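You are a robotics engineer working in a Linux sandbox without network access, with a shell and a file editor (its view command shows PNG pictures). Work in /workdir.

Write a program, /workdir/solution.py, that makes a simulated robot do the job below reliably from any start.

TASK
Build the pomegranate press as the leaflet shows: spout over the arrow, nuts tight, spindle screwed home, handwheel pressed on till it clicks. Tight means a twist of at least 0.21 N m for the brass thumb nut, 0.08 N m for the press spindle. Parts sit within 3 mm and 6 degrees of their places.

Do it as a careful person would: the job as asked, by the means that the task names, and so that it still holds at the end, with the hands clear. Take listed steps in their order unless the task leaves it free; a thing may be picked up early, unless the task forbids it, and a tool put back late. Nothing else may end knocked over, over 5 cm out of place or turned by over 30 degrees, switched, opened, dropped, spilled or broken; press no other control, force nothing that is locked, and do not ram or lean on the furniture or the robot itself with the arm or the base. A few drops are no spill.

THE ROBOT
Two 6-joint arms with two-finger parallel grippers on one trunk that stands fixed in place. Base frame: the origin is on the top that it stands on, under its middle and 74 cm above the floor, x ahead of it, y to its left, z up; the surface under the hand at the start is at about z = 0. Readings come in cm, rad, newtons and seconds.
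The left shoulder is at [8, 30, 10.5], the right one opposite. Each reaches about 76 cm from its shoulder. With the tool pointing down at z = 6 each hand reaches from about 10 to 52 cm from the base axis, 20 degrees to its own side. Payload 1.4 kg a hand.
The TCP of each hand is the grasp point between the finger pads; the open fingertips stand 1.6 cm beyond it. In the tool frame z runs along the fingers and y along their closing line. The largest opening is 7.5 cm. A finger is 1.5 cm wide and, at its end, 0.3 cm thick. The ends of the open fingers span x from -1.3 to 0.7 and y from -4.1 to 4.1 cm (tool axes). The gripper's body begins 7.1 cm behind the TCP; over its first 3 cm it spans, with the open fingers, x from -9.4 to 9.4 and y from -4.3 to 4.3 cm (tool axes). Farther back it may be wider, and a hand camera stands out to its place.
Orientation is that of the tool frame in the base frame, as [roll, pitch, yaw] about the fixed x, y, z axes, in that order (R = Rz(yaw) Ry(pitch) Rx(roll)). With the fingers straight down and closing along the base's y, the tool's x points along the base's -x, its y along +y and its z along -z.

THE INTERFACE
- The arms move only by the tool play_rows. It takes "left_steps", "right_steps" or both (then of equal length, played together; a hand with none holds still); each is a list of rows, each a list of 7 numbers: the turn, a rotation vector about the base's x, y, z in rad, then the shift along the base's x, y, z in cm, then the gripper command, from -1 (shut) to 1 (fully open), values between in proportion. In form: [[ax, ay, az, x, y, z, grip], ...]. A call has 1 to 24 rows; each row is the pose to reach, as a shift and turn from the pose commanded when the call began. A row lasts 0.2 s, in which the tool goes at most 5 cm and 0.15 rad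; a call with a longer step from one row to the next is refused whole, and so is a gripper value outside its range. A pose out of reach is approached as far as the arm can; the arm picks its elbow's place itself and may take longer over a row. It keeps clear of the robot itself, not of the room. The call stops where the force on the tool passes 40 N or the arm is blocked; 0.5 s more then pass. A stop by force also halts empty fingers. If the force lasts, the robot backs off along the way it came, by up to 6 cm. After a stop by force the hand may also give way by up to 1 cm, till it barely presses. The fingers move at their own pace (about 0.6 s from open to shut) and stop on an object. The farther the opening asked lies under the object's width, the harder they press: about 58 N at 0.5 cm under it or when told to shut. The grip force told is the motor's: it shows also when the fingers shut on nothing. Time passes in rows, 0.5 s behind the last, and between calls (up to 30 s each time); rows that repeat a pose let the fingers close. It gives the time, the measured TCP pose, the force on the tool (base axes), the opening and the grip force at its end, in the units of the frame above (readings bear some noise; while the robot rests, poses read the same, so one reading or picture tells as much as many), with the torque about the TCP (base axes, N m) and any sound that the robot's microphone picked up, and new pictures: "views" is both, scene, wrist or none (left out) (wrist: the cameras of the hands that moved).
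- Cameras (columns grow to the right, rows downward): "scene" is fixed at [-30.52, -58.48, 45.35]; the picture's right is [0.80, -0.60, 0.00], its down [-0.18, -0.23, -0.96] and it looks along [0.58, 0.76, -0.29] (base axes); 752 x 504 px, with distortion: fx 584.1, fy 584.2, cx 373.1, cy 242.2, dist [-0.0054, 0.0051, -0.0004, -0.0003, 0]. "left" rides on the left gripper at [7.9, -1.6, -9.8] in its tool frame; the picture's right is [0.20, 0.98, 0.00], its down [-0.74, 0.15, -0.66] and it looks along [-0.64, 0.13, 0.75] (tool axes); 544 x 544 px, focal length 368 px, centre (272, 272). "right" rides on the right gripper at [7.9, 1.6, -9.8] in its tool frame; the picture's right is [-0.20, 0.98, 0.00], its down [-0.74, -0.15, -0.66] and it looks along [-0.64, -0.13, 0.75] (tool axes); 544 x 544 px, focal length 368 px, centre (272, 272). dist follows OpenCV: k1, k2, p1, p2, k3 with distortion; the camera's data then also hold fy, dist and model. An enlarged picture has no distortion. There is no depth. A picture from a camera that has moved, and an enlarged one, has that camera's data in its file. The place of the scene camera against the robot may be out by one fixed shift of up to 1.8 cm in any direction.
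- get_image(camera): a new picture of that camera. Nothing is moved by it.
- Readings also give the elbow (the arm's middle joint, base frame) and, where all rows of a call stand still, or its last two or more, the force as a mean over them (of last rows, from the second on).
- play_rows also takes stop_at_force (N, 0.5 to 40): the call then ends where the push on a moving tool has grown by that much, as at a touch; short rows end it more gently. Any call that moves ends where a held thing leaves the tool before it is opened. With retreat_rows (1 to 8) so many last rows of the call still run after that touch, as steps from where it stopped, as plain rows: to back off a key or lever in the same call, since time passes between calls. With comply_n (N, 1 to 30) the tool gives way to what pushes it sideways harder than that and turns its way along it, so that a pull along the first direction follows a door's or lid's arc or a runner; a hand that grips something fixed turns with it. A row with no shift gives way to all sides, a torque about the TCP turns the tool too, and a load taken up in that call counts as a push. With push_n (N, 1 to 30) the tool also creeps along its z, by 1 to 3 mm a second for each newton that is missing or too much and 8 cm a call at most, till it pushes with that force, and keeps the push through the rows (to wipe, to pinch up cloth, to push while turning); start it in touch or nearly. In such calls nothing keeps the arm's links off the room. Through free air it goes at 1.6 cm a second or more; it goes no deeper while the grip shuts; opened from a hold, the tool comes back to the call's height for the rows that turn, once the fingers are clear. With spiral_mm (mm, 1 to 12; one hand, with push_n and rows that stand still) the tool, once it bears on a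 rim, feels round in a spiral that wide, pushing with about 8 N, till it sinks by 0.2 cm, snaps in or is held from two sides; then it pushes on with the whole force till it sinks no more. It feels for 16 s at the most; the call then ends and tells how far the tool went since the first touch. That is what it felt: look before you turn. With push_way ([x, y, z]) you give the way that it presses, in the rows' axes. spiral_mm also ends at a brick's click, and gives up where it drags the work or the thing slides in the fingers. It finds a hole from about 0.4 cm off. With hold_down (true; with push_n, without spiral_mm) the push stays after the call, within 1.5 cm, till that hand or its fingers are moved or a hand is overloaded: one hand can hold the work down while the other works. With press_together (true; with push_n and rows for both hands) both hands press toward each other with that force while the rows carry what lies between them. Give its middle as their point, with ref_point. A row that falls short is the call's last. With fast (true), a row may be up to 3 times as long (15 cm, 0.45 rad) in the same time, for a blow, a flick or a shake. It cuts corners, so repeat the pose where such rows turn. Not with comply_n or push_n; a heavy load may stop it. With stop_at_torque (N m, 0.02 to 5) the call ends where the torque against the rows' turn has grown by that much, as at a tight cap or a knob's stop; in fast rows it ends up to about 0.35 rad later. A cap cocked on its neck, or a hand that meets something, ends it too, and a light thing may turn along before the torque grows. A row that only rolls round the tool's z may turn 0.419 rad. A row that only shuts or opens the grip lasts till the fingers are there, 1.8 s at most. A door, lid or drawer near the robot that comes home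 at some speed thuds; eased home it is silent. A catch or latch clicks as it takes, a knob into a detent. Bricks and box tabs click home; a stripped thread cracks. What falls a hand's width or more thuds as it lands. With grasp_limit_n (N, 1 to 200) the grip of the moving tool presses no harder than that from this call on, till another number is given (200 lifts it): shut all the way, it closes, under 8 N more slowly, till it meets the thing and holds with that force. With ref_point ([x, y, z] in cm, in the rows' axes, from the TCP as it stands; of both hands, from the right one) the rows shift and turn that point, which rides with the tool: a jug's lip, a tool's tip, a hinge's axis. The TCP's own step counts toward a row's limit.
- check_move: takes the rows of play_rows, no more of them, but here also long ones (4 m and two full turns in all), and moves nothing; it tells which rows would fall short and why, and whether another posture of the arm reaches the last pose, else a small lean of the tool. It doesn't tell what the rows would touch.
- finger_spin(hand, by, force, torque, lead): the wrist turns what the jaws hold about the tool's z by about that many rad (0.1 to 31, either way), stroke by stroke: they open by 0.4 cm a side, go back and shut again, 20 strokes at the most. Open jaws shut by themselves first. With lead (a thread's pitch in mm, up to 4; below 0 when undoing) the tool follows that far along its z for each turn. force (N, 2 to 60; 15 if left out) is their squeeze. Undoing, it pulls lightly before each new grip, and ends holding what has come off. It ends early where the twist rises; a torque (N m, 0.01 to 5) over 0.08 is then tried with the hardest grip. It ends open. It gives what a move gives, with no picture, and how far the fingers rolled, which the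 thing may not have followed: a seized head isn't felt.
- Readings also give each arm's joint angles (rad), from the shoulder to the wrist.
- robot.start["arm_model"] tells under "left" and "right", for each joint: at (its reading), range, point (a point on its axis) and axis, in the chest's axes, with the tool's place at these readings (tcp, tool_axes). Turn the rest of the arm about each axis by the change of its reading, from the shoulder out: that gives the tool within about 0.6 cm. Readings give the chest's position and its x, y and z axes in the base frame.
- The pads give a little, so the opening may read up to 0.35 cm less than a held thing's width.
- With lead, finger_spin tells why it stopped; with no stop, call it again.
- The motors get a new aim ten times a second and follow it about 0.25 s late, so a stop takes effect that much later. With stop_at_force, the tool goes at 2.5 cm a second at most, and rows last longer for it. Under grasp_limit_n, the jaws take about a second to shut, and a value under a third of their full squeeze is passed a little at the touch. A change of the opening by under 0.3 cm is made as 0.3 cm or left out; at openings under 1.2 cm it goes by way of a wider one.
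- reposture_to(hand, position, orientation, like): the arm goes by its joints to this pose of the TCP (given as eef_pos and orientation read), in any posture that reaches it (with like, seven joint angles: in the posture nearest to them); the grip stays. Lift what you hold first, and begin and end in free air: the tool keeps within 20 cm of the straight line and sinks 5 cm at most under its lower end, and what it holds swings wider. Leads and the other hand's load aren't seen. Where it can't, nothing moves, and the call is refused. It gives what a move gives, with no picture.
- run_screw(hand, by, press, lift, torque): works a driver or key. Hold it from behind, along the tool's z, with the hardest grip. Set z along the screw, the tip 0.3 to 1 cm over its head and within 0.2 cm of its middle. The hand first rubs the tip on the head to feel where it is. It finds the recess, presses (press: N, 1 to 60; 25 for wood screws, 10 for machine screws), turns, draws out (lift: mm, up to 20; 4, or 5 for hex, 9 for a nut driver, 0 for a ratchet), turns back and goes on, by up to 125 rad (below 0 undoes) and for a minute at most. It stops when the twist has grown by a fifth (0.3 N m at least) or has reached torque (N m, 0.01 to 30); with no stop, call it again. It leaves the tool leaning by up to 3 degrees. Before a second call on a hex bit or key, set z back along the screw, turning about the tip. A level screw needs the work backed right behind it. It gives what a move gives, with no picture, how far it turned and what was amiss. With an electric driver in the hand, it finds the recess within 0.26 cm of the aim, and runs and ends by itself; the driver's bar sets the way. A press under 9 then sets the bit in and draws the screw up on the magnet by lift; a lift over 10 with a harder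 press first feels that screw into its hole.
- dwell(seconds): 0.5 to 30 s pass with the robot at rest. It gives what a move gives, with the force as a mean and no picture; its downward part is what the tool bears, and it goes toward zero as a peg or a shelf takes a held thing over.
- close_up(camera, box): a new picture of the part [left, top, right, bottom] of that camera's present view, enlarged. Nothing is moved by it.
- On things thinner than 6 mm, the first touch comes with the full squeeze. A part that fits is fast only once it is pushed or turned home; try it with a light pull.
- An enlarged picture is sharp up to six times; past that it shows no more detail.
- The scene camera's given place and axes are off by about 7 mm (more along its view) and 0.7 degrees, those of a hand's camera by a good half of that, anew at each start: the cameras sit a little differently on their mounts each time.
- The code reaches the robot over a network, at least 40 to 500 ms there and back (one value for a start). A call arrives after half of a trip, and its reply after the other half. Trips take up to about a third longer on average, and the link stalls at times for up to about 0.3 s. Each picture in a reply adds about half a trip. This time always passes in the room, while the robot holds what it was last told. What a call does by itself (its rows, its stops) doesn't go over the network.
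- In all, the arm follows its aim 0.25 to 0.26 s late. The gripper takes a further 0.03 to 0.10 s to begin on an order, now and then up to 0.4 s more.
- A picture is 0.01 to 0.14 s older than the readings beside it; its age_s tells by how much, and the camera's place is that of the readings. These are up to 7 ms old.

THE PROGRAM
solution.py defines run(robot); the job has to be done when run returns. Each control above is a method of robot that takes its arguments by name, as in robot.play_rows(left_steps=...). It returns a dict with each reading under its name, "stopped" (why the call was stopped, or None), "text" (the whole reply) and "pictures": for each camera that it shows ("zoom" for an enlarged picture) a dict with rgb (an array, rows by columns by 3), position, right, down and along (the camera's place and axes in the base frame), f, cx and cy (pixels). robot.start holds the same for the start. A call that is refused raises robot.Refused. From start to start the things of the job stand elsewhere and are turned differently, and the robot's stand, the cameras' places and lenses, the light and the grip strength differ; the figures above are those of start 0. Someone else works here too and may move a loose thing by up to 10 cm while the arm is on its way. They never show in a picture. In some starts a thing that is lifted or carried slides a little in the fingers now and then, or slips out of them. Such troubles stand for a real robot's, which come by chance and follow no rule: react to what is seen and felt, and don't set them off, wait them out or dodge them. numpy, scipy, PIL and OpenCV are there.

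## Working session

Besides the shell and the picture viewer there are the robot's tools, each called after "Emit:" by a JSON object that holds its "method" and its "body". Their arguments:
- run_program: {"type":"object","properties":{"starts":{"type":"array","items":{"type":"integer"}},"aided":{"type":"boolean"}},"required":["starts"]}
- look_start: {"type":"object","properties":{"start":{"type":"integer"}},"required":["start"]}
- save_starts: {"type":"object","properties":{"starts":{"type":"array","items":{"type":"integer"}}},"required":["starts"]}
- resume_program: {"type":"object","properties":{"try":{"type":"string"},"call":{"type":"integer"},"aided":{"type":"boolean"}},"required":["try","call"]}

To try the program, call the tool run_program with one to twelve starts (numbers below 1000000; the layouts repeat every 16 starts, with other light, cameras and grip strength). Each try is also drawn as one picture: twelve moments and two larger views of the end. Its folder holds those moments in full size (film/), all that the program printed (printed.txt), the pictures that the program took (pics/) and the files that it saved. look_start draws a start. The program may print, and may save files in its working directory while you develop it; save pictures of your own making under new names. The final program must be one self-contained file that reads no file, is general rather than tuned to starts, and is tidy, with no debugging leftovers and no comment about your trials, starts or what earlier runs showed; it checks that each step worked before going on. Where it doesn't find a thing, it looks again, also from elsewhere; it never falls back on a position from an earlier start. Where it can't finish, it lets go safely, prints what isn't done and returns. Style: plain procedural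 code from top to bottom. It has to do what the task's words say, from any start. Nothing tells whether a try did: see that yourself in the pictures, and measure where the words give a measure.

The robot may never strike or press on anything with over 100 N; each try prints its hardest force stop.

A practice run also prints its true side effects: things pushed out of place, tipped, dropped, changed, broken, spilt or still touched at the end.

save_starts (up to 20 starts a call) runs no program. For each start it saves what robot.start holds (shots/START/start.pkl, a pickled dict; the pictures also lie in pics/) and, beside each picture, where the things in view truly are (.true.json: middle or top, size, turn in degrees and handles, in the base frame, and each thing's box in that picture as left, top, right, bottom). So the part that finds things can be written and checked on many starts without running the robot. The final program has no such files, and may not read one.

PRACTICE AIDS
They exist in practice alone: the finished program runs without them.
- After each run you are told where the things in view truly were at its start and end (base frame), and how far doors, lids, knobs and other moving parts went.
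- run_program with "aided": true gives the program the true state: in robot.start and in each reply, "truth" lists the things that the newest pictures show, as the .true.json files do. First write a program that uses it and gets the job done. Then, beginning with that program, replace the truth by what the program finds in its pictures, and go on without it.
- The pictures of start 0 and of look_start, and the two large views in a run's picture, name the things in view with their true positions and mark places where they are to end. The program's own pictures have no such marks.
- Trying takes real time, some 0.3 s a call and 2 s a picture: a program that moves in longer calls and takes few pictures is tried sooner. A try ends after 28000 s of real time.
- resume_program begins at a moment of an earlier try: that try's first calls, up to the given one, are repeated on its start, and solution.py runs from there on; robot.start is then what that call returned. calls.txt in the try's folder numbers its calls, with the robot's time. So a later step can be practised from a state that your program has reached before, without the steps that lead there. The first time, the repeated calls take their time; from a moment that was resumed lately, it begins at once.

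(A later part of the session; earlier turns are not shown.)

```bash
cd /workdir && cat src/7_handling.py
```

```text
# ---------------------------------------------------------------- planning a move

PLAY = 0.28     # the least gap between an open finger and the part


def grasp_costs(side, thing, pose, grasps, rise):
    """What it costs to hold a thing at this pose, for each grasp and each turn that leaves the thing alike.

    The cost is infinite where the hand cannot come straight down there from rise above.
    """
    kind, (widths, costs) = KINDS[thing["kind"]], np.transpose([grasp[1:] for grasp in grasps])
    tools = pose @ kind["alike"] @ np.array([grasp[0] for grasp in grasps])[:, None]
    joints = joints_for(side, shift(z=np.array([0, 1.5, rise / 2 + 0.75, rise]))[:, None, None] @ tools)
    room = joint_room(joints).min(0)
    least = -0.15 if thing["hand"] or thing["kind"] == "washer" else 0.12
    gaps = np.where(room > (0 if thing["hand"] else 0.054), 3.0, least)
    for width in set(widths):
        for level in joints:
            open_ = (gaps > least) & (widths == width)[:, None]
            if open_.any():
                own = gaps_to(kind["solids"], pose, *arm_balls(side, level[open_], width + 2 * PLAY))
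                gaps[open_] = np.min([gaps[open_], own + 3 * own.clip(0), clearance(side, level[open_], width + 2 * PLAY, None, [thing])], 0)
    reach = norm(pose[:2, 3] - [6, 30 * SIDES[side]])
    costs = costs[:, None] + 0.25 / (gaps + 0.1).clip(0.03) + 0.05 / room.clip(0.01) + 0.3 * (reach / 45) ** 2
    costs = np.where(gaps > least, costs, np.inf)
    if thing["kind"] == "stave" and rise > 3.5:         # if need be, it passes low between its neighbours
        costs = np.minimum(costs, grasp_costs(side, thing, pose, grasps, 3.5) + 4)
    if rise > 1.5 and pose is thing["pose"] and not np.isfinite(costs).any():
        costs = grasp_costs(side, thing, pose, grasps, 1.5) + 4
    return costs


def goal_costs(side, thing, goal, grasps):
    """As grasp_costs, for a thing's place in the press."""
    fitting = FITTINGS[thing["kind"]]
    costs = grasp_costs(side, thing, goal @ shift(z=fitting["drop"]), grasps, fitting["rise"])
    for lean in (-20, -12, 12, 20) if thing["kind"] == "bar" else ():      # its holes let it go on leaning
        costs = np.minimum(costs, grasp_costs(side, thing, goal @ turn(0, lean * DEG), grasps, fitting["rise"]) + abs(lean) / 5)
    return costs


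def free_spots(thing):
    """Roomy spots of the table among the kit's parts: near the thing, before each arm and between the arms."""
    spots = np.array(round_the_base(range(-32, 35, 2), range(-16, 19, 2))) + [0, 0, 1]
    size = np.array([KINDS[thing["kind"]]["radius"] + 2])
    room = np.min([gaps_to(solids, at, spots[:, None], size) for solids, at in obstacles([thing])], 0)
    room += np.min([norm(spots[:, :2] - [6, 30 * sign], axis=1) - 22 for sign in SIDES.values()], 0).clip(max=0)
    wishes = (pose_of(thing)[:2, 3], (34, 30), (34, 0), (34, -30))
    return spots[np.unique([np.argmax(room - 0.2 * norm(spots[:, :2] - wish, axis=1)) for wish in wishes])]


def stopovers(thing):
    """Poses in which a thing could be put down."""
    kind, poses = KINDS[thing["kind"]], []
    rests = [rest for rest in kind["rests"][thing["kind"] == "spindle":] if thing["kind"] != "plunger" or rest[2, 2] > 0.9]
    for place in free_spots(thing):
        for rest in rests:
            yaws = 1 if kind["folds"] > 4 and abs(rest[2, 2]) > 0.9 else 8 // min(kind["folds"], 2) * (1 + (kind["folds"] > 4))
            for yaw in np.arange(yaws) * 45 * DEG:
                pose = shift(*place[:2]) @ turn(2, yaw) @ shift(*-carry(rest, kind["middle"][None])[0, :2]) @ rest
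                centres = carry(pose, kind["balls"][None, :, :3])
                if min(gaps_to(solids, at, centres, kind["balls"][:, 3]) for solids, at in obstacles([thing])) > 0.6:
                    poses.append(pose)
    return poses


def taking_costs(thing):
    return np.array([grasp_costs(side, thing, thing["pose"], GRASPS[thing["kind"]], FITTINGS[thing["kind"]]["lift"])
                     for side in SIDES])


def giving_costs(thing, goal):
    return np.array([goal_costs(side, thing, goal, GRASPS[thing["kind"]]).min(1) for side in SIDES])


def plan(thing, goal):
    """Chooses the hand, the grasp and the thing's turn for it, and a stopover if one grasp won't do.

    Without a goal the thing is only to be put aside.
    """
    grasps, rise, taking = GRASPS[thing["kind"]], FITTINGS[thing["kind"]]["lift"], taking_costs(thing)
    if not np.isfinite(taking).any():
        raise Trouble("the hand cannot get at the " + thing["kind"])
    options = [(np.full(taking.shape, np.inf), None)]
    if goal is not None:
        giving = giving_costs(thing, goal)
        options = [(taking + giving[..., None], None)]
    if goal is None or options[0][0].min() > taking.min() + giving.min() + 3:
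        for stop in stopovers(thing):
            there = np.array([grasp_costs(side, thing, stop, grasps, rise).min(1) for side in SIDES])
            options.append((taking + there[..., None] + (0 if goal is None else (there + giving).min()), stop))
    costs, stop = min(options, key=lambda option: option[0].min())
    if not np.isfinite(costs).any():
        raise Trouble("no grasp takes the " + thing["kind"] + " to its place")
    side, grasp, alike = np.unravel_index(np.argmin(costs), costs.shape)
    note("plan", thing["kind"], side, costs.min(), taking.min(), "grasp", untwist(grasps[grasp][0] @ DOWN), stop is not None and stop[:3, 3])  #DBG
    return list(SIDES)[side], grasps[grasp], KINDS[thing["kind"]]["alike"][alike], stop


def plan_grasp(thing):
    """The hand, the grasp and the thing's turn for it that suit best to hold it where it is."""
    costs = taking_costs(thing)
    if not np.isfinite(costs).any():
        raise Trouble("the hand cannot get at the " + thing["kind"])
    side, grasp, alike = np.unravel_index(np.argmin(costs), costs.shape)
    return list(SIDES)[side], GRASPS[thing["kind"]][grasp], KINDS[thing["kind"]]["alike"][alike]


def handiest(kind, goal):
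    """Of the loose things of a kind, the one that is easiest to bring to the goal."""
    things = [thing for thing in THINGS if thing["kind"] == kind and not thing["placed"]]
    if not things:
        raise Trouble("the " + kind + " is not to be found")
    if len(things) == 1:
        return things[0]
    giving = giving_costs(things[0], goal)[..., None]
    takings = [taking_costs(thing) if not thing["lost"] else np.inf * giving for thing in things]
    return things[np.argmin([min((taking + giving).min(), taking.min() + 50) for taking in takings])]


def filling_order(kind, anchor, places):
    """Sorts places so that the hand gets at each: the one that is easiest among all the others comes last."""
    thing, places, order = dict(kind=kind, hand=None, pose=None), list(places), []
    while places:
        costs = []
        for place in places:
            WORLD["keep_out"] = [piece for other in places if other is not place
                                 for piece in moved_by(KINDS[kind]["solids"], anchor["pose"] @ other)]
            costs.append(giving_costs(thing, anchor["pose"] @ place).min())
        note("order", np.array(costs))  #DBG
        order.insert(0, places.pop(np.argmin(costs)))
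    WORLD["keep_out"] = []
    return order


def headroom(side, tool, opening, load, least):
    """The lowest height over a tool pose, from least on, at which hand and load are well clear."""
    heights = np.arange(least, least + 12, 0.5)
    joints = joints_for(side, shift(z=heights) @ tool)
    count = max(1, np.argmin(np.r_[joint_room(joints) > 0.03, False]))
    gaps = clearance(side, np.nan_to_num(joints[:count]), opening, load)
    count = np.argmin(np.r_[gaps > min(gaps[0], 0.3) - 0.15, False])
    return heights[np.argmax(gaps[:count].clip(max=1.6) - 0.05 * heights[:count])]


def widest_opening(side, thing, tool, width, most):
    """The widest opening, with a play of at most so much, that leaves the fingers room on their other side too."""
    joints = joints_for(side, shift(z=np.array([0, 1.0, 2.5])) @ tool)
    joints, kind = joints[joint_room(joints) > -0.1], KINDS[thing["kind"]]

    def room(play):
        own = gaps_to(kind["solids"], pose_of(thing) if not thing["hand"] else tool @ thing["pose"],
                      *arm_balls(side, joints, width + 2 * play))
        return np.minimum(own, clearance(side, joints, width + 2 * play, None, [thing])).min(initial=3) + 0.2 * play

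    return width + 2 * max(np.arange(0.2, most + 0.01, 0.05), key=room)


# ---------------------------------------------------------------- taking and giving

def relabel(thing, alike):
    """Describes a thing by another of its frames that leave it alike."""
    tie(thing, thing["pose"] @ alike, adjoint(inv(alike)) @ own_rates(thing["first"]), thing["hand"])


def slip(thing, scale):
    """Covariance of a held thing's sliding and turning between the pads."""
    rates = adjoint(inv(thing["pose"])) * np.array([0, 2 * DEG, 0, 0.1, 0, 0.1]) * scale
    return rates @ rates.T


def square_up(thing, kept):
    """The pads keep a held thing square between them: only a share of its skew is kept."""
    keep, frame = np.array([kept, 1, kept, 1, kept, 1]), adjoint(inv(thing["pose"]))
    pose = twist(untwist(thing["pose"] @ thing["grasp"]) * keep) @ inv(thing["grasp"])
    tie(thing, pose, frame * keep @ inv(frame) @ own_rates(thing["first"]), thing["hand"])
    loosen(thing, frame * (1 - keep ** 2) * np.repeat([0.6 * DEG, 0.025], 3) ** 2 @ frame.T)


def watch_load(side):
    """Takes a picture and follows the held thing, even if it has slid; raises if the fingers are empty."""
    thing = ARMS[side]["load"]
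    if ARMS[side]["opening"] < thing["width"] - min(0.6, 0.75 * thing["width"]):
        ARMS[side]["load"] = None
        thing.update(pose=pose_of(thing), hand=None, lost=True)
        raise Trouble("the " + thing["kind"] + " has slipped out of the fingers")
    square_up(thing, 0.6)
    shot = observe(side, thing, slip(thing, 0.25))
    return shot["there"] or fit_thing(shot, thing, slip(thing, 5))


def come_down_on(side, thing, grasp, alike):
    """Brings the open fingers round a thing, correcting by pictures."""
    relabel(thing, alike)
    offset, width, _ = grasp
    opening = widest_opening(side, thing, thing["pose"] @ offset, width, 1.0)
    height = headroom(side, thing["pose"] @ offset, opening, None, 3.0)
    travel(side, joints_for(side, leaned(side, shift(z=height) @ thing["pose"] @ offset)), opening)
    if not observe(side, thing, spread_of(thing["pose"], 0.3, 3, 0.2, 0.02))["there"]:
        thing["doubt"] = True
        raise Trouble("the " + thing["kind"] + " is not where it was")
    for height in [lower for lower in (4.0, 2.0) if lower < height - 0.9]:
        settle(side, leaned(side, shift(z=height) @ thing["pose"] @ offset), 0.2)
        observe(side, thing)
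    settle(side, leaned(side, shift(z=height - 0.3) @ thing["pose"] @ offset), 0.1)
    settle(side, thing["pose"] @ offset, 0.12, 0.7)
    observe(side, thing)
    settle(side, thing["pose"] @ offset, 0.12, 0.7)
    note("before grip", untwist(inv(tool_at(side)) @ thing["pose"] @ offset))  #DBG


def pick(side, thing, grasp, alike):
    """Grips a thing and lifts it."""
    offset, width, _ = grasp
    come_down_on(side, thing, grasp, alike)
    grip(side, thing, grasp)
    glide(side, leaned(side, shift(z=2.2) @ tool_at(side)), 0.6, touch=True)
    fade_wobble(side, 0.8)
    ARMS[side]["lead_cov"][:, 0, 0] += (0.3 * DEG) ** 2
    watch_load(side)
    note("in hand", untwist(thing["pose"] @ offset), ARMS[side]["opening"])  #DBG
    glide(side, leaned(side, shift(z=headroom(side, tool_at(side), width, load_of(side), 0.5)) @ tool_at(side)))


def grip(side, thing, grasp):
    """Shuts the fingers on a thing, which may nudge it and its neighbours."""
    offset, width, _ = grasp
    frame = inv(tool_at(side)) @ thing["pose"]
    rates = own_rates(thing["first"]) - adjoint(inv(frame)) @ hand_rates(side, ARMS[side]["joints"])
    if not width - min(0.6, 0.75 * width) < set_grip(side, 0) < width + 0.5:
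        set_grip(side, width + 2 * PLAY)
        thing["doubt"] = True
        raise Trouble("the fingers have not got the " + thing["kind"])
    for other in THINGS:
        if not other["placed"] and not other["fixed"] and other["kind"] != "base" and norm(other["pose"] - thing["pose"], axis=0)[3] < 15:
            loosen(other, spread_of(other["pose"], 0.2, 0.5, 0.05, 0.01))
    tie(thing, frame, rates, side)
    thing.update(grasp=offset, width=width)
    square_up(thing, 0)
    loosen(thing, slip(thing, 0.6))
    ARMS[side]["load"] = thing


def release(side, anchor, offset):
    """Opens the fingers over a thing's place and lifts the hand clear."""
    thing = ARMS[side]["load"]
    opening = widest_opening(side, thing, tool_at(side), thing["width"], 0.7)
    set_grip(side, opening)
    ARMS[side]["load"] = None
    tie(thing, anchor["pose"] @ offset, adjoint(inv(offset)) @ own_rates(anchor["first"]))
    loosen(thing, spread_of(thing["pose"], 2, 3, 0.15, 0.15))
    lift_clear(side)


def leaned(side, pose, hold=np.eye(4)):
    """A pose, leaned by as little as brings it within the wrist's reach; hold carries it to the tool."""
    poses = pose @ np.array([turn(axis, sign * lean * DEG) for lean in np.arange(0, 20, 0.5) for axis in (0, 1) for sign in (1, -1)])
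    return poses[np.argmax(joint_room(joints_for(side, poses @ hold)).clip(max=0.022))]


def tool_for(side, pose):
    """The tool pose that brings the held thing to a pose, or leans it there."""
    hold = inv(ARMS[side]["load"]["pose"])
    return leaned(side, pose, hold) @ hold


def lift_clear(side):
    """Lifts the hand straight up till it is clear of what it has been at."""
    height = headroom(side, tool_at(side), ARMS[side]["opening"], load_of(side), 2.0)
    glide(side, leaned(side, shift(z=height) @ tool_at(side)), 0.9, touch=True)


def error_of(thing, goal):
    """The thing's twist from its goal, in the goal's frame."""
    errors = untwist(inv(goal) @ pose_of(thing) @ KINDS[thing["kind"]]["alike"])
    error = errors[np.argmin(norm(errors[:, :3], axis=1))]
    return error * [1, 1, KINDS[thing["kind"]]["folds"] != ROUND, 1, 1, 1]


def line_up(side, anchor, offset, within):
    """Brings the held thing to a pose against the anchor, looking and correcting till it is that near."""
    thing = ARMS[side]["load"]
    for _ in range(3):
        settle(side, tool_for(side, anchor["pose"] @ offset), within, 0.8, thing["pose"][:3, 3])
        watch_load(side)
        error = error_of(thing, tool_for(side, anchor["pose"] @ offset) @ thing["pose"])
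        note("line up", error[:3] / DEG, error[3:], true_near(thing))  #DBG
        if norm(error[3:5]) < 1.3 * within and abs(error[5]) < 0.2 and norm(error[:3]) < 1.5 * DEG:
            break


def come_over(side, anchor, offset, costs, entry):
    """Carries the held thing to just over its place; gives the place in the turn that suits the hand."""
    thing = ARMS[side]["load"]
    if not np.isfinite(costs).any():
        raise Trouble("the " + thing["kind"] + " sits badly in the hand")
    offset = offset @ KINDS[thing["kind"]]["alike"][np.argmin(costs)]
    height = headroom(side, anchor["pose"] @ offset @ inv(thing["pose"]), thing["width"], load_of(side), entry + 1.2)
    travel(side, joints_for(side, tool_for(side, anchor["pose"] @ shift(z=height) @ offset)))
    watch_load(side)
    line_up(side, anchor, shift(z=height) @ offset, 0.15)
    line_up(side, anchor, shift(z=entry + 0.35) @ offset, 0.07)
    return offset


def sink(side, anchor, offset, depth):
    """Lowers the held thing to its place and aims depth beyond it; gives how high it has stayed."""
    thing = ARMS[side]["load"]
    glide(side, tool_for(side, anchor["pose"] @ shift(z=-depth) @ offset), 0.3, touch=True)
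    error = error_of(thing, anchor["pose"] @ offset)
    note("sink", depth, error[:3] / DEG, error[3:], true_near(thing), last_reading(side))  #DBG
    return error[5]


def feel_round(side, anchor, offset, radius):
    """Presses the held thing lightly on the rim that it bears on and circles outward; gives how high it has stayed."""
    thing, parts = ARMS[side]["load"], np.linspace(0, 1, 44)
    height = error_of(thing, anchor["pose"] @ offset)[5]
    tool = tool_for(side, anchor["pose"] @ shift(z=height - 0.5) @ offset)
    radii, angles = radius * np.minimum(parts * 1.2 + 0.1, (1 - parts) * 8).clip(max=1), parts * 8 * np.pi
    moves = shift(radii * np.cos(angles), radii * np.sin(angles)) @ turn(2, 2 * DEG * np.sin(0.7 * angles) * (parts < 0.9))
    play(side, joints_for(side, tool @ thing["pose"] @ moves @ inv(thing["pose"])))
    error = error_of(thing, anchor["pose"] @ offset)
    note("feel", radius, error[:3] / DEG, error[3:], true_near(thing))  #DBG
    return error[5]


def spiral_in(side, anchor, offset):
    """Lets the robot's own search find the hole from the rim; gives how high the held thing has stayed."""
    thing = ARMS[side]["load"]
    send_rows(side, [ARMS[side]["command"]] * 2, push_n=3, push_way=[0, 0, -1], spiral_mm=6)
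    resync(side)
    error = error_of(thing, anchor["pose"] @ offset)
    note("spiral", error[:3] / DEG, error[3:], true_near(thing), last_reading(side))  #DBG
    return error[5]


def insert(side, anchor, offset):
    """Lowers the held thing as far as it goes by itself, feeling for the way in where it bears on a rim."""
    thing = ARMS[side]["load"]
    fitting = FITTINGS[thing["kind"]]
    offset, entry = shift(z=fitting["drop"]) @ offset, fitting["entry"] - fitting["drop"]
    mouth = max(entry - 0.7, 0)
    for radius in fitting["searches"]:
        height = sink(side, anchor, shift(z=mouth) @ offset, 0.1) + mouth
        if height > mouth + 0.3:
            height = feel_round(side, anchor, offset, radius) if radius else spiral_in(side, anchor, offset)
        if mouth + 0.45 > height > 0:
            height = sink(side, anchor, offset, 0.3)
            if height > 0.2 and radius:
                height = min(feel_round(side, anchor, offset, radius), sink(side, anchor, offset, 0.5))
        if height < 0.42:
            sink(side, anchor, shift(z=height) @ offset, 0)
            return
        loosen(thing, slip(thing, 1))
        glide(side, leaned(side, shift(z=entry + 0.5 - height) @ tool_at(side)), 0.6, touch=True)
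        line_up(side, anchor, shift(z=entry + 0.35) @ offset, 0.07)
    raise Trouble("the " + thing["kind"] + " does not go into its place")


def draw_near(thing):
    """Draws a wheel that lies beyond any grasp toward the nearer arm, with the shut fingertips behind its rim."""
    side = "left" if thing["pose"][1, 3] > 0 else "right"
    out = unit(thing["pose"][:3, 3] * [1, 1, 0] - [6, 30 * SIDES[side], 0])
    heading = turn(2, np.arctan2(out[1], out[0]) + WORLD["random"].uniform(-4, 4) * DEG)
    holds = np.array([heading @ shift(-short, 0, 0.6) @ turn(1, -pitch * DEG) @ DOWN @ turn(2, roll * DEG) @ shift(z=-1.5)
                      for short in (2.0, 2.4, 2.8, 3.2) for pitch in range(30, 64, 3) for roll in (90, -90)])
    joints = joints_for(side, shift(z=np.array([0, 2.5]))[:, None] @ shift(*thing["pose"][:3, 3]) @ holds)
    usable = (joint_room(joints).min(0) > 0.06) & (clearance(side, np.nan_to_num(joints[0]), 0.0, None, [thing]) > 0.2)
    balls, pulls = KINDS[thing["kind"]]["balls"], np.arange(1.0, 13)
    centres = carry(thing["pose"], balls[:, :3]) - pulls[:, None, None] * out
    free = np.min([gaps_to(solids, at, centres, balls[:, 3]) for solids, at in obstacles([thing])], 0) > 1
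    if not usable.any() or not free[0]:
        raise Trouble("the hand cannot get at the " + thing["kind"])
    hold, pull = holds[np.argmax(usable)], shift(*-pulls[np.argmin(np.r_[free, False]) - 1] * out)
    travel(side, joints[1, np.argmax(usable)], 0)
    thing["doubt"] = True
    if not observe(side, thing, spread_of(thing["pose"], 0.3, 3, 0.2, 0.02))["there"]:
        raise Trouble("the " + thing["kind"] + " is not where it was")
    settle(side, shift(*thing["pose"][:3, 3] + [0, 0, 1.5]) @ hold, 0.2)
    observe(side, thing)
    tool = shift(*thing["pose"][:3, 3] - [0, 0, 0.45]) @ hold
    note("draw", tool[:3, 3], pull[:3, 3], ARMS[side]["joints"], true_near(thing))  #DBG
    glide(side, tool, 0.5, touch=True)
    glide(side, pull @ tool, 0.6, touch=True)
    glide(side, shift(z=5) @ pull @ tool, touch=True)
    thing.update(pose=pull @ thing["pose"], lost=True)


# ---------------------------------------------------------------- screwing and pressing

def turning_grasp(thing):
    """The hand, the grasp and the thing's turn for it that allow the longest stroke."""
    grasps = [(offset, width + 1.5, cost) for offset, width, cost in GRASPS[thing["kind"]]]
    costs = np.array([grasp_costs(side, thing, thing["pose"], grasps, 2.0) for side in SIDES])
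    going, steps = np.isfinite(costs), np.ones(costs.shape)
    for step in range(1, 12):
        going = going & np.isfinite(np.roll(costs, step, -1)) & np.isfinite(np.roll(costs, -step, -1))
        steps += going
    if not np.isfinite(costs).any():
        raise Trouble("the hand cannot get at the " + thing["kind"])
    side, grasp, alike = np.unravel_index(np.argmin(0.3 * costs + 20 / steps.clip(max=6)), costs.shape)
    note("turning", side, untwist(grasps[grasp][0] @ DOWN), steps[side, grasp, alike])  #DBG
    return list(SIDES)[side], GRASPS[thing["kind"]][grasp], KINDS[thing["kind"]]["alike"][alike]


def turning_room(side, thing, offset, opening):
    """The angles about a thing's axis between which the open hand can swing, clockwise from the first."""
    angles = np.arange(-36, 37) * 5 * DEG
    joints = joints_for(side, thing["pose"] @ shift(z=0.3) @ turn(2, angles) @ offset)
    gaps = clearance(side, np.nan_to_num(joints), opening, None, [thing])
    free = (joint_room(joints) > 0.06) & (gaps > min(gaps[36] - 0.15, 0.8))
    ends = np.flatnonzero(np.diff(np.r_[False, free, False])).reshape(-1, 2) - [0, 1]
    if not len(ends):
        raise Trouble("the hand has no room to turn the " + thing["kind"])
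    last, first = angles[ends[np.argmin(np.abs(ends.mean(1) - 36) - np.diff(ends)[:, 0] / 2)]]
    return first, max(last, first - 165 * DEG)


def angle_round(side, thing, offset):
    """How far the hand has gone round a thing's axis."""
    frame = inv(thing["pose"]) @ tool_at(side) @ inv(offset)
    return np.arctan2(frame[1, 0], frame[0, 0])


def swing(side, thing, offset, end, heights, step=0.13, **options):
    """Takes the hand round a thing's axis to an angle, passing through these heights over its grasp."""
    start = angle_round(side, thing, offset)
    count = int(abs(end - start) / step) + 2
    speed = np.minimum(np.minimum(np.arange(count) + 1, np.arange(count)[::-1] + 1), 2.0)
    parts = np.cumsum(speed) / speed.sum()
    heights = np.interp(parts, np.linspace(0, 1, len(heights)), heights)
    tools = thing["pose"] @ shift(z=heights) @ turn(2, start + (end - start) * parts) @ offset
    return play(side, joints_for(side, tools), **options)["stopped"]


def stroke(side, thing, grasp, torque, firmly):
    """Swings back, looks, grips a threaded thing and turns it clockwise till the twist has risen to torque.

    Gives the angle that it was turned by, and whether the twist has ended the stroke.
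    """
    offset, width, _ = grasp
    set_grip(side, width + 2.4)
    if ARMS[side]["astray"]:
        resync(side)
    first, last = turning_room(side, thing, offset, width + 2.4)
    swing(side, thing, offset, first, (0.1, 0.25, 0.25, 0))
    if not observe(side, thing, spread_of(thing["pose"], 0.3, 0, 0.02, 0.08))["there"] and thing["misses"] > 2:
        thing["doubt"] = True
        raise Trouble("the " + thing["kind"] + " is not to be seen between the fingers")
    settle(side, leaned(side, thing["pose"] @ turn(2, first) @ offset), 0.2, 0.7)
    if abs(set_grip(side, 0, grasp_limit_n=200 if firmly else 20) - width) > 0.5:
        raise Trouble("the fingers have not got the " + thing["kind"])
    start, lead = angle_round(side, thing, offset), THREADS[thing["kind"]]["pitch"] / (2 * np.pi)
    stopped = swing(side, thing, offset, last, (-0.15, -0.15 - lead * (start - last)), 0.04 if firmly else 0.13,
                    stop_at_torque=torque)
    turned = start - angle_round(side, thing, offset)
    thing["pose"] = thing["pose"] @ shift(z=-lead * turned)
    note("stroke", LOG[-1]["r"].get("t"), thing["pose"][2, 3], "room", first / DEG, last / DEG, "turned", turned / DEG, stopped, true_near(thing), last_reading(side))  #DBG
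    return turned, bool(stopped)


def let_go(side, thing, width):
    """Opens the fingers round a thing that is fixed to the press, and lifts the hand clear."""
    if ARMS[side]["astray"]:
        resync(side)
    set_grip(side, width + 2.4, grasp_limit_n=200)
    observe(side, thing, spread_of(thing["pose"], 0.3, 0, 0.02, 0.1))
    lift_clear(side)


def tighten(thing):
    """Screws a thing down in light strokes, till two firm ones in a row no longer turn it; gives the hand."""
    side, grasp, alike = turning_grasp(thing)
    come_down_on(side, thing, grasp, alike)
    firmly, stuck = False, 0
    try:
        for _ in range(36):
            turned, stopped = stroke(side, thing, grasp, THREADS[thing["kind"]]["twist"] if firmly else 0.13, firmly)
            stuck = stuck + 1 if firmly and stopped and turned < 15 * DEG else 0
            firmly = stopped
            if stuck == 2:
                return side
        raise Trouble("the " + thing["kind"] + " does not get tight")
    finally:
        let_go(side, thing, grasp[1])


def has_clicked():
    return "snap" in WORLD["heard"] or "click" in WORLD["heard"]


def press_down(thing):
    """Grips a thing and presses it down harder and harder till it clicks; gives the hand."""
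    side, grasp, alike = plan_grasp(thing)
    come_down_on(side, thing, grasp, alike)
    try:
        if abs(set_grip(side, 0) - grasp[1]) > 0.5:
            raise Trouble("the fingers have not got the " + thing["kind"])
        for force in (10, 16, 21, 26, 30, 30):
            if not has_clicked():
                send_rows(side, [ARMS[side]["command"]] * 10, push_n=force, push_way=[0, 0, -1])
                note("push", force, last_reading(side))  #DBG
    finally:
        let_go(side, thing, grasp[1])
    return side
```

```bash
cd /workdir && cat src/8_assembly.py; cat dev/hooks.py dev/full.py dev/mk.py dev/ed.py dev/off.py tmp/s12.py
```

```text
# ---------------------------------------------------------------- the steps

KIT = dict(pan=1, floor=1, stave=8, hoop=1, plunger=1, bar=1, washer=2, nut=2, spindle=1, wheel=1)
TRIES = 6


def confirm(thing):
    """Looks from other sides whether a thing is about where it is thought to be."""
    return any(observe(side, thing, spread_of(thing["pose"], 2, 5, 0.3, 0.2))["there"]
               for side in close_looks(thing, 20, (20, 35)))


def locate(thing):
    """Finds a thing that is lost or in doubt: where it was, then near there, then all over the table."""
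    kind = thing["kind"]
    if not thing["lost"] and (not thing.pop("doubt", False) or confirm(thing)):
        return
    WORLD["decoys"] = []
    as_before = shift(*-thing["pose"][:2, 3]) @ thing["pose"]
    if thing["pose"][:3, 3].any() and inspect(thing, rests_of(kind, True) + [as_before], 12):
        return
    for slant in (0, 25):
        if search([thing], round_the_base((36, 18, 0, -18, -36), (-14, 2, 18)), 32, slant, True):
            return
    raise Trouble("the " + kind + " is not to be found")


def set_down(side, pose):
    """Puts the held thing down on the table."""
    thing, base = ARMS[side]["load"], things_of("base")[0]
    costs = grasp_costs(side, thing, pose, held_grasp(thing), FITTINGS[thing["kind"]]["lift"])[0]
    offset = come_over(side, base, inv(base["pose"]) @ pose, costs, 0.5)
    sink(side, base, offset, 0.2)
    release(side, base, offset)
    thing["doubt"] = not observe(side, thing)["there"]


def held_grasp(thing):
    return [(inv(thing["pose"]), thing["width"], 0)]


def get_rid_of_load(side):
    """Puts what a hand still holds down at the best free spot."""
    thing = ARMS[side]["load"]
    lift_clear(side)
    stops = stopovers(thing)
    costs = [grasp_costs(side, thing, stop, held_grasp(thing), FITTINGS[thing["kind"]]["lift"]).min() for stop in stops]
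    if not np.isfinite(costs).any():
        raise Trouble("there is no room to put the " + thing["kind"] + " down")
    set_down(side, stops[np.argmin(costs)])


def move_aside(thing):
    locate(thing)
    side, grasp, alike, stop = plan(thing, None)
    pick(side, thing, grasp, alike)
    set_down(side, stop)


def neighbours(thing, gap):
    """The nuts and spindles that lie within this gap of a thing."""
    return [other for other in things_of("nut") + things_of("spindle") if other is not thing and not other["placed"]
            and gaps_to(KINDS[thing["kind"]]["solids"], thing["pose"], carry(other["pose"], KINDS[other["kind"]]["balls"][None, :, :3]),
                        KINDS[other["kind"]]["balls"][:, 3])[0] < gap]


def bring(thing, anchor, offset):
    """Takes a thing to just over its place, with a new grip on the way if need be; gives the hand and the place."""
    for other in neighbours(thing, 0.4):
        if middle_of(other["kind"], other["pose"])[2] > middle_of(thing["kind"], thing["pose"])[2] + 1.2:
            move_aside(other)
    for _ in range(4):
        locate(thing)
        if thing["kind"] == "wheel" and not np.isfinite(taking_costs(thing)).any():
            draw_near(thing)
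            continue
        side, grasp, alike, stop = plan(thing, anchor["pose"] @ offset)
        pick(side, thing, grasp, alike)
        if stop is None:
            costs = goal_costs(side, thing, anchor["pose"] @ offset, held_grasp(thing))[0]
            return side, come_over(side, anchor, offset, costs, FITTINGS[thing["kind"]]["entry"])
        set_down(side, stop)
    raise Trouble("no grasp takes the " + thing["kind"] + " to its place")


def check_place(side, thing, anchor, offset):
    """Checks in a picture that a thing sits in its place."""
    if not (observe(side, thing)["there"] or confirm(thing)):
        thing["lost"] = True
        raise Trouble("the " + thing["kind"] + " is not to be seen in its place")
    error = error_of(thing, anchor["pose"] @ offset)
    note("RESULT", thing["kind"], error[:3] / DEG, error[3:], true_near(thing), true_near(anchor))  #DBG
    if norm(error[3:]) > FITTINGS[thing["kind"]]["within"] or norm(error[:3]) > 5 * DEG:
        raise Trouble("the " + thing["kind"] + " does not sit in its place")


def set_in(thing, anchor, offset):
    """Sets a part into its place."""
    side, offset = bring(thing, anchor, offset)
    insert(side, anchor, offset)
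    release(side, anchor, offset)
    check_place(side, thing, anchor, offset)


def put_on(thing, anchor, seat, way):
    """Sets a part on its thread or pin, this way short of its seat, unless it is on there already."""
    locate(thing)
    error = error_of(thing, anchor["pose"] @ seat)
    if norm(error[3:5]) > 0.6 or abs(error[5] - way / 2) > way / 2 + 0.45:
        WORLD["heard"] = ""
        set_in(thing, anchor, shift(z=way) @ seat)
        dump("put on " + thing["kind"])  #DBG


def screw_on(thing, anchor, seat):
    put_on(thing, anchor, seat, THREADS[thing["kind"]]["way"])
    check_place(tighten(thing), thing, anchor, seat)


def press_on(thing, anchor, seat):
    put_on(thing, anchor, seat, 0.17)
    if not has_clicked():
        check_place(press_down(thing), thing, anchor, seat)
    if not has_clicked():
        raise Trouble("the " + thing["kind"] + " has not clicked")


def persist(step, kind, anchor, offset):
    """Does a step with a part of this kind; after a failure it frees the hands and tries again.  Gives the part."""
    for thing in things_of(kind):  #DBG
        if thing["placed"] and norm(error_of(thing, anchor["pose"] @ offset)[3:]) < 1.5:  #DBG
            return thing  #DBG
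    thing = handiest(kind, anchor["pose"] @ offset)
    for tries_left in range(TRIES - 1, -1, -1):
        try:
            for side in SIDES:
                if ARMS[side]["load"]:
                    get_rid_of_load(side)
            step(thing, anchor, offset)
            thing["placed"] = True
            dump(thing["kind"])  #DBG
            return thing
        except (Trouble, ValueError, WORLD["robot"].Refused) as trouble:
            note("TROUBLE", trouble, true_near(thing), "" if isinstance(trouble, Trouble) else traceback.format_exc()[-700:])  #DBG
            dump("trouble")  #DBG
            if not tries_left:
                raise


def assemble(base):
    """The steps of the leaflet, in its order."""
    pan = persist(set_in, "pan", base, shift(z=4.08))
    floor = persist(set_in, "floor", pan, shift(z=0.35))
    slots = [slot @ shift(z=0.4) for slot in SLOTS]
    slots = vacant("stave", floor, slots)  #DBG
    for slot in filling_order("stave", floor, slots):
        persist(set_in, "stave", floor, slot)
    persist(set_in, "hoop", floor, shift(z=6.4))
    persist(set_in, "plunger", floor, shift(z=1.82))
    bar = persist(set_in, "bar", base, shift(z=16))
    for post in POSTS:
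        persist(set_in, "washer", base, post @ shift(z=17.65))
    for post in POSTS:
        persist(screw_on, "nut", base, post @ shift(z=17.98))
    spindle = persist(screw_on, "spindle", bar, shift(z=-1.28))
    persist(press_on, "wheel", spindle, shift(z=6.05))


def clear_hands():
    """Puts down what the hands still hold and takes them away from the press."""
    for side in SIDES:
        for _ in range(3):
            try:
                if ARMS[side]["load"]:
                    get_rid_of_load(side)
                park(side)
                break
            except (Trouble, ValueError, WORLD["robot"].Refused) as trouble:
                print("The", side, "hand is not clear yet:", trouble)


def run(robot):
    begin(robot)
    try:
        assemble(survey())
        print("The press is built.")
    except (Trouble, ValueError, robot.Refused) as trouble:
        done = [thing["kind"] for thing in THINGS if thing["placed"]]
        print("Stopped, as {}. Not done: {}.".format(trouble, ", ".join(
            "{} x {}".format(count - done.count(kind), kind) for kind, count in KIT.items() if done.count(kind) < count)))
    clear_hands()
import pickle, time, traceback, copy
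LOG = []
USUAL = ('taken', 't', 'stopped', 'text', 'pictures', 'truth')
NOTES = []
CANDS = []
def note(*a):
    with np.printoptions(precision=2, suppress=True, linewidth=200):
        NOTES.append('%d: ' % (len(LOG) + OFFSET[0]) + ' '.join(('%.2f' % x if isinstance(x, (float, np.floating)) else str(x)) for x in a))
class Spy:
    def __init__(s, robot): s.r = robot; s.start = robot.start; s.Refused = robot.Refused
    def __getattr__(s, name):
        def f(**kw):
            r = getattr(s.r, name)(**kw)
            LOG.append(dict(name=name, kw=kw, r={k: (v if k != 'pictures' else {a: {c: d for c, d in b.items() if c != 'rgb'} for a, b in v.items()}) for k, v in r.items() if k != 'text' or r.get('stopped') or 'out of reach' in v}))
            if r.get('stopped'): note('STOP', name, r['stopped'])
            for k in r:
                if k not in USUAL and not k.startswith(('left_', 'right_', 'chest')) and 'allow a turn' not in k: note('SAYS', k, r[k])
            return r
        return f
def hooked(inner):
    def run(robot):
        t0 = time.process_time()
        try: inner(Spy(robot))
        except Exception: print(traceback.format_exc()[-300:]); NOTES.append(traceback.format_exc()); dump('crash')
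        print('calls', len(LOG), 'cpu %.0f' % (time.process_time() - t0))
        pickle.dump(dict(log=LOG, offset=OFFSET[0], start={k: (v if k != 'pictures' else {a: {c: d for c, d in b.items() if c != 'rgb'} for a, b in v.items()}) for k, v in robot.start.items()}), open('log.pkl', 'wb'))
        open('notes.txt', 'w').write('\n'.join(NOTES) + '\n')
    return run
SHOW = dict(on=True, dir='.')
def show(shot, name=None):
    note('fits', ' '.join('%s%s:%.2f/%d/%.1f' % ('' if t else '!', k[:5], f['share'], f['count'], f['surprise']) for k, t, f in shot.get('fits', [])))
    if not SHOW['on']: return
    im = cv2.resize(shot['colours'].clip(0, 255).astype(np.uint8)[..., ::-1], None, fx=1.5, fy=1.5, interpolation=cv2.INTER_CUBIC)
    for k, t, f in shot.get('fits', []):
        for (u, v), g in zip(f['pixels'], f['there']):
            cv2.circle(im, (int(((u + .5) * 1.5 - .5) * 16), int(((v + .5) * 1.5 - .5) * 16)), 14, ((0, 255, 0) if t else (0, 255, 255)) if g > 0.5 else ((255, 160, 0) if t else (255, 0, 255)), -1, cv2.LINE_AA, 4)
    cv2.imwrite('%s/v%04d.jpg' % (SHOW['dir'], len(LOG) + OFFSET[0]), im, [cv2.IMWRITE_JPEG_QUALITY, 88])
NAME={'juice pan':'pan','basket floor':'floor','oak stave':'stave','basket hoop':'hoop','pressing plunger':'plunger','crossbar':'bar','washer':'washer','brass thumb nut':'nut','press spindle':'spindle','handwheel':'wheel','parts board':'block','stave block':'rack','press base':'base'}
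def truth(*kinds):
    for e in LOG[::-1]:
        if e['r'].get('truth'):
            note('TRUTH', '; '.join('%s %s y%s t%s'%(NAME.get(t['name'],t['name']),t.get('centre'),t.get('yaw'),t.get('tilt')) for t in e['r'].get('truth') or [] if NAME.get(t['name']) in kinds)); return
def dump(tag=''):
    import os
    name='state%04d.pkl'%(len(LOG)+OFFSET[0]); note('DUMP',name,tag)
    pickle.dump(dict(THINGS=THINGS, ARMS={s:{k:v for k,v in a.items() if k!='views'} for s,a in ARMS.items()}, WORLD={k:v for k,v in WORLD.items() if k!='robot'}, tag=tag), open(name,'wb'))
OFFSET=[0]
def restore(robot, blob, call):
    import base64, zlib
    d=pickle.loads(zlib.decompress(base64.b64decode(blob))); OFFSET[0]=call
    THINGS[:]=d['THINGS']; ARMS.update(d['ARMS']); WORLD.update(d['WORLD'],robot=robot); WORLD.setdefault('heard','')
    for t in THINGS: t.setdefault('fixed',False); t.setdefault('misses',0)
    for t in things_of('room'):
        t['lost']=True; t['kind']='wall'; b=things_of('base')[0]
        for k,o in (('wall',shift(y=42.3)),('leaflet',shift(-1.2,22.6)),('housing',shift(51.6,12.4))): attach(b,k,o,(0,0,0,0))['fixed']=True
def listing():
    note('THINGS','; '.join('%s%s %.1f %.1f %.1f a%.0f%s'%('LOST ' if t['lost'] else '',t['kind'],*middle_of(t['kind'],pose_of(t)),np.degrees(np.arctan2(t['pose'][1,0],t['pose'][0,0])),' L' if t['pose'][2,2]<0.9 else '') for t in THINGS if t['kind'] not in('stave','washer','wall')), 'pics', sum(e['name']=='get_image' for e in LOG))
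def true_near(thing):
    for e in LOG[::-1]:
        if isinstance(e, dict) and e['r'].get('truth'):
            p=middle_of(thing['kind'],pose_of(thing)); ts=[t for t in e['r']['truth'] if NAME.get(t['name'])==thing['kind']]
            if not ts: return ''
            t=min(ts,key=lambda t: norm(p-t['centre'])); return 'T%s y%s t%s'%(t['centre'],t.get('yaw'),t.get('tilt'))
    return ''
def resume(robot):
    import base64, zlib
    def miss(blob):
        d=pickle.loads(zlib.decompress(base64.b64decode(blob))); s=robot.start
        if 'left_eef_pos' in s: return sum(norm(forward(k,d['ARMS'][k]['joints'])[:3,3]-s[k+'_eef_pos']) for k in SIDES)
        return min(norm((forward(k,d['ARMS'][k]['joints'])@MOUNT[k])[:3,3]+d['ARMS'][k]['origin']-p['position']) for k,p in s['pictures'].items() if k in SIDES)
    blob,call=min(RESUME,key=lambda r:miss(r[0])); restore(robot,blob,call); note('resumed',call,miss(blob)); return call
def vacant(kind, anchor, places): return [p for p in places if not any(t['placed'] and norm(error_of(t, anchor['pose'] @ p)[3:]) < 1 for t in things_of(kind))]
def last_reading(side): r=[e['r'] for e in LOG if 'left_force' in e['r']][-1]; return 'F%s M%s w%s'%(r[side+'_force'],r[side+'_ft_torque'],r[side+'_gripper_width'])
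TRIES = 4
real_run = run
def run(robot):
    if RESUME:
        resume(robot); globals().update(begin=lambda robot: None, survey=lambda: things_of('base')[0])
    try: real_run(robot)
    finally:
        print('troubles', [n.split(' T[')[0].replace(' TROUBLE', '')[:60] for n in NOTES if 'TROUBLE' in n][:8]); dump('end')
"""mk.py dev|final|EXPERIMENT [run call]...: concatenates src/*.py (+dev hooks, +saved states) into solution.py"""
import sys,glob,base64,zlib
text=''.join(open(f).read() for f in sorted(glob.glob('/workdir/src/[0-9]*.py')))
if sys.argv[1]=='final':
    text=''.join(l for l in text.splitlines(True) if '#DBG' not in l)
else:
    text+='\n'+open('/workdir/dev/hooks.py').read()+'\n'
    text+='RESUME=%r\n'%[(base64.b64encode(zlib.compress(open('/workdir/runs/%s/state%04d.pkl'%(r,int(c)),'rb').read())).decode(),int(c)) for r,c in zip(sys.argv[2::2],sys.argv[3::2])]
    if sys.argv[1]!='dev': text+=open(sys.argv[1]).read()
    text+='\nrun = hooked(run)\n'
open('/workdir/solution.py','w').write(text); compile(text,'solution.py','exec'); print(len(text.splitlines()),'lines')
def sub(f,a,b,n=1):
    f='/workdir/src/'+[g for g in sorted(__import__('os').listdir('/workdir/src')) if g.startswith(str(f))][0]
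    s=open(f).read(); assert s.count(a)>=1,(f,a); open(f,'w').write(s.replace(a,b) if n==0 else s.replace(a,b,n))
def between(f,a,b,new):
    f='/workdir/src/'+[g for g in sorted(__import__('os').listdir('/workdir/src')) if g.startswith(str(f))][0]
    s=open(f).read(); i=s.index(a); j=s.index(b,i) if b else len(s); open(f,'w').write(s[:i]+new+s[j:])
"""offline: load the source, hooks and a saved state"""
import pickle,glob,sys,os,time,numpy as np,base64,zlib
exec(compile(''.join(open(f).read() for f in sorted(glob.glob('/workdir/src/[0-9]*.py')))+open('/workdir/dev/hooks.py').read(),'all','exec'))
np.set_printoptions(precision=2,suppress=True,linewidth=200)
def load(run,call):
    restore(None,base64.b64encode(zlib.compress(open('/workdir/runs/%s/state%04d.pkl'%(run,call),'rb').read())),call)
class Fake:
    """kinematic stand-in: the arm goes where it is told, pictures confirm everything"""
    Refused=RuntimeError
    def __init__(s): s.T={k:ARMS[k]['command'].copy() for k in SIDES}; s.w={k:ARMS[k]['opening'] for k in SIDES}; s.n=0; s.stop=0
    def reply(s):
        r=dict(stopped=None,text=''); LOG.append(dict(name='play',r={}))
        for k,T in s.T.items():
            r[k+'_eef_pos']=T[:3,3].copy(); r[k+'_orientation']=Rotation.from_matrix(T[:3,:3]).as_euler('xyz'); r[k+'_gripper_width']=s.w[k]; r[k+'_joint angles']=np.zeros(7)
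            r[k+'_force']=r[k+'_ft_torque']=np.zeros(3)
        return r
    def play_rows(s,**kw):
        for k in SIDES:
            if k+'_steps' in kw:
                a=kw[k+'_steps'][-1]; s.n+=len(kw[k+'_steps']); T=s.T[k].copy(); T[:3,:3]=Rotation.from_rotvec(a[:3]).as_matrix()@T[:3,:3]; T[:3,3]+=a[3:6]; s.T[k]=T; s.w[k]=max((a[6]+1)*3.75,s.stop)
        return s.reply()
    def reposture_to(s,**kw): return s.reply()
def fake():
    global observe,grip,learn_lead,fit_thing
    F=WORLD['robot']=Fake(); observe=lambda *a,**k: dict(there=True); learn_lead=lambda *a: None; fit_thing=lambda *a: True
    for a in ARMS.values(): a['lead']=np.zeros((6,2))
    real=grip
    def grip(side,thing,grasp): F.stop=grasp[1]; real(side,thing,grasp)
    real_release=release
    def rel(*a): F.stop=0; real_release(*a)
    globals()['release']=rel
    return F
def shot_at(run,call):
    """lets the next get_image return the picture of that call of a run; gives its camera"""
    from PIL import Image
    d=pickle.load(open(f'/workdir/runs/{run}/log.pkl','rb')); log=d['log']; off=d.get('offset',0)
    files=[f for f in sorted(glob.glob(f'/workdir/runs/{run}/pics/*.png')) if not os.path.basename(f).startswith('000_')]
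    shots=[i for i,e in enumerate(log) if e['r'].get('pictures')]; files=dict(zip(shots[::-1],files[::-1]))
    i=call-1-off; r=log[i]['r']; k=list(r['pictures'])[0]
    for e in log[:i][::-1]:
        if 'left_eef_pos' in e['r']: take_readings(e['r']); break
    class R:
        def get_image(s,camera): return dict(pictures={camera:dict(r['pictures'][k],rgb=np.array(Image.open(files[i]).convert('RGB')))})
    WORLD['robot']=R(); OFFSET[0]=call; LOG[:]=[]; SHOW['dir']='/workdir/tmp'
    return k
exec(open('/workdir/dev/off.py').read())
def state(run): return int(sorted(glob.glob(f'/workdir/runs/{run}/state*.pkl'))[0][-8:-4])
run=sys.argv[1]; load(run,state(run)); F=fake(); NOTES[:]=[]; dump=lambda *a:0; last_reading=lambda s:""
base=things_of('base')[0]; things_of('leaflet')[0]['pose']=base['pose']@shift(float(sys.argv[2]),22.6)
real_set=set_grip
def set_grip(side,o,**k):
    if o==0 and sys._getframe(1).f_code.co_name in('stroke','press_down'): F.stop=2.6
    if o>0: F.stop=0
    return real_set(side,o,**k)
real_stroke=stroke; N=[0]
def stroke(*a):
    real_stroke(*a); N[0]+=1; a[1]['pose']=a[1]['pose']@shift(z=-0.15); return 0.1,True
real_send=send_rows
def send_rows(side,aims,**k):
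    if k.get('push_n',0)>15: WORLD['heard']+='snap'
    return real_send(side,aims,**k)
def inspect(thing,*a): thing['lost']=False; return True
real_route=route
def route(side,goal):
    r=real_route(side,goal)
    if r is None:
        ends=np.array([ARMS[side]['joints'],goal]); note('TROUBLE route',ends,tool_at(side,ends)[:,:3,3],clearance(side,ends,ARMS[side]['opening'],load_of(side)),joint_room(ends))
        pickle.dump(dict(THINGS=THINGS,ARMS=ARMS,WORLD={k:v for k,v in WORLD.items() if k!='robot'},goal=goal,side=side),open('/workdir/tmp/route.pkl','wb'))
    return r
t0=time.time(); TRIES=3
try: assemble(base); clear_hands()
except Exception: print(traceback.format_exc()[-900:])
print('\n'.join(n[:400] for n in NOTES if any(k in n for k in('plan','turning','TROUBLE','draw','care')))); print(time.time()-t0, F.n)
```

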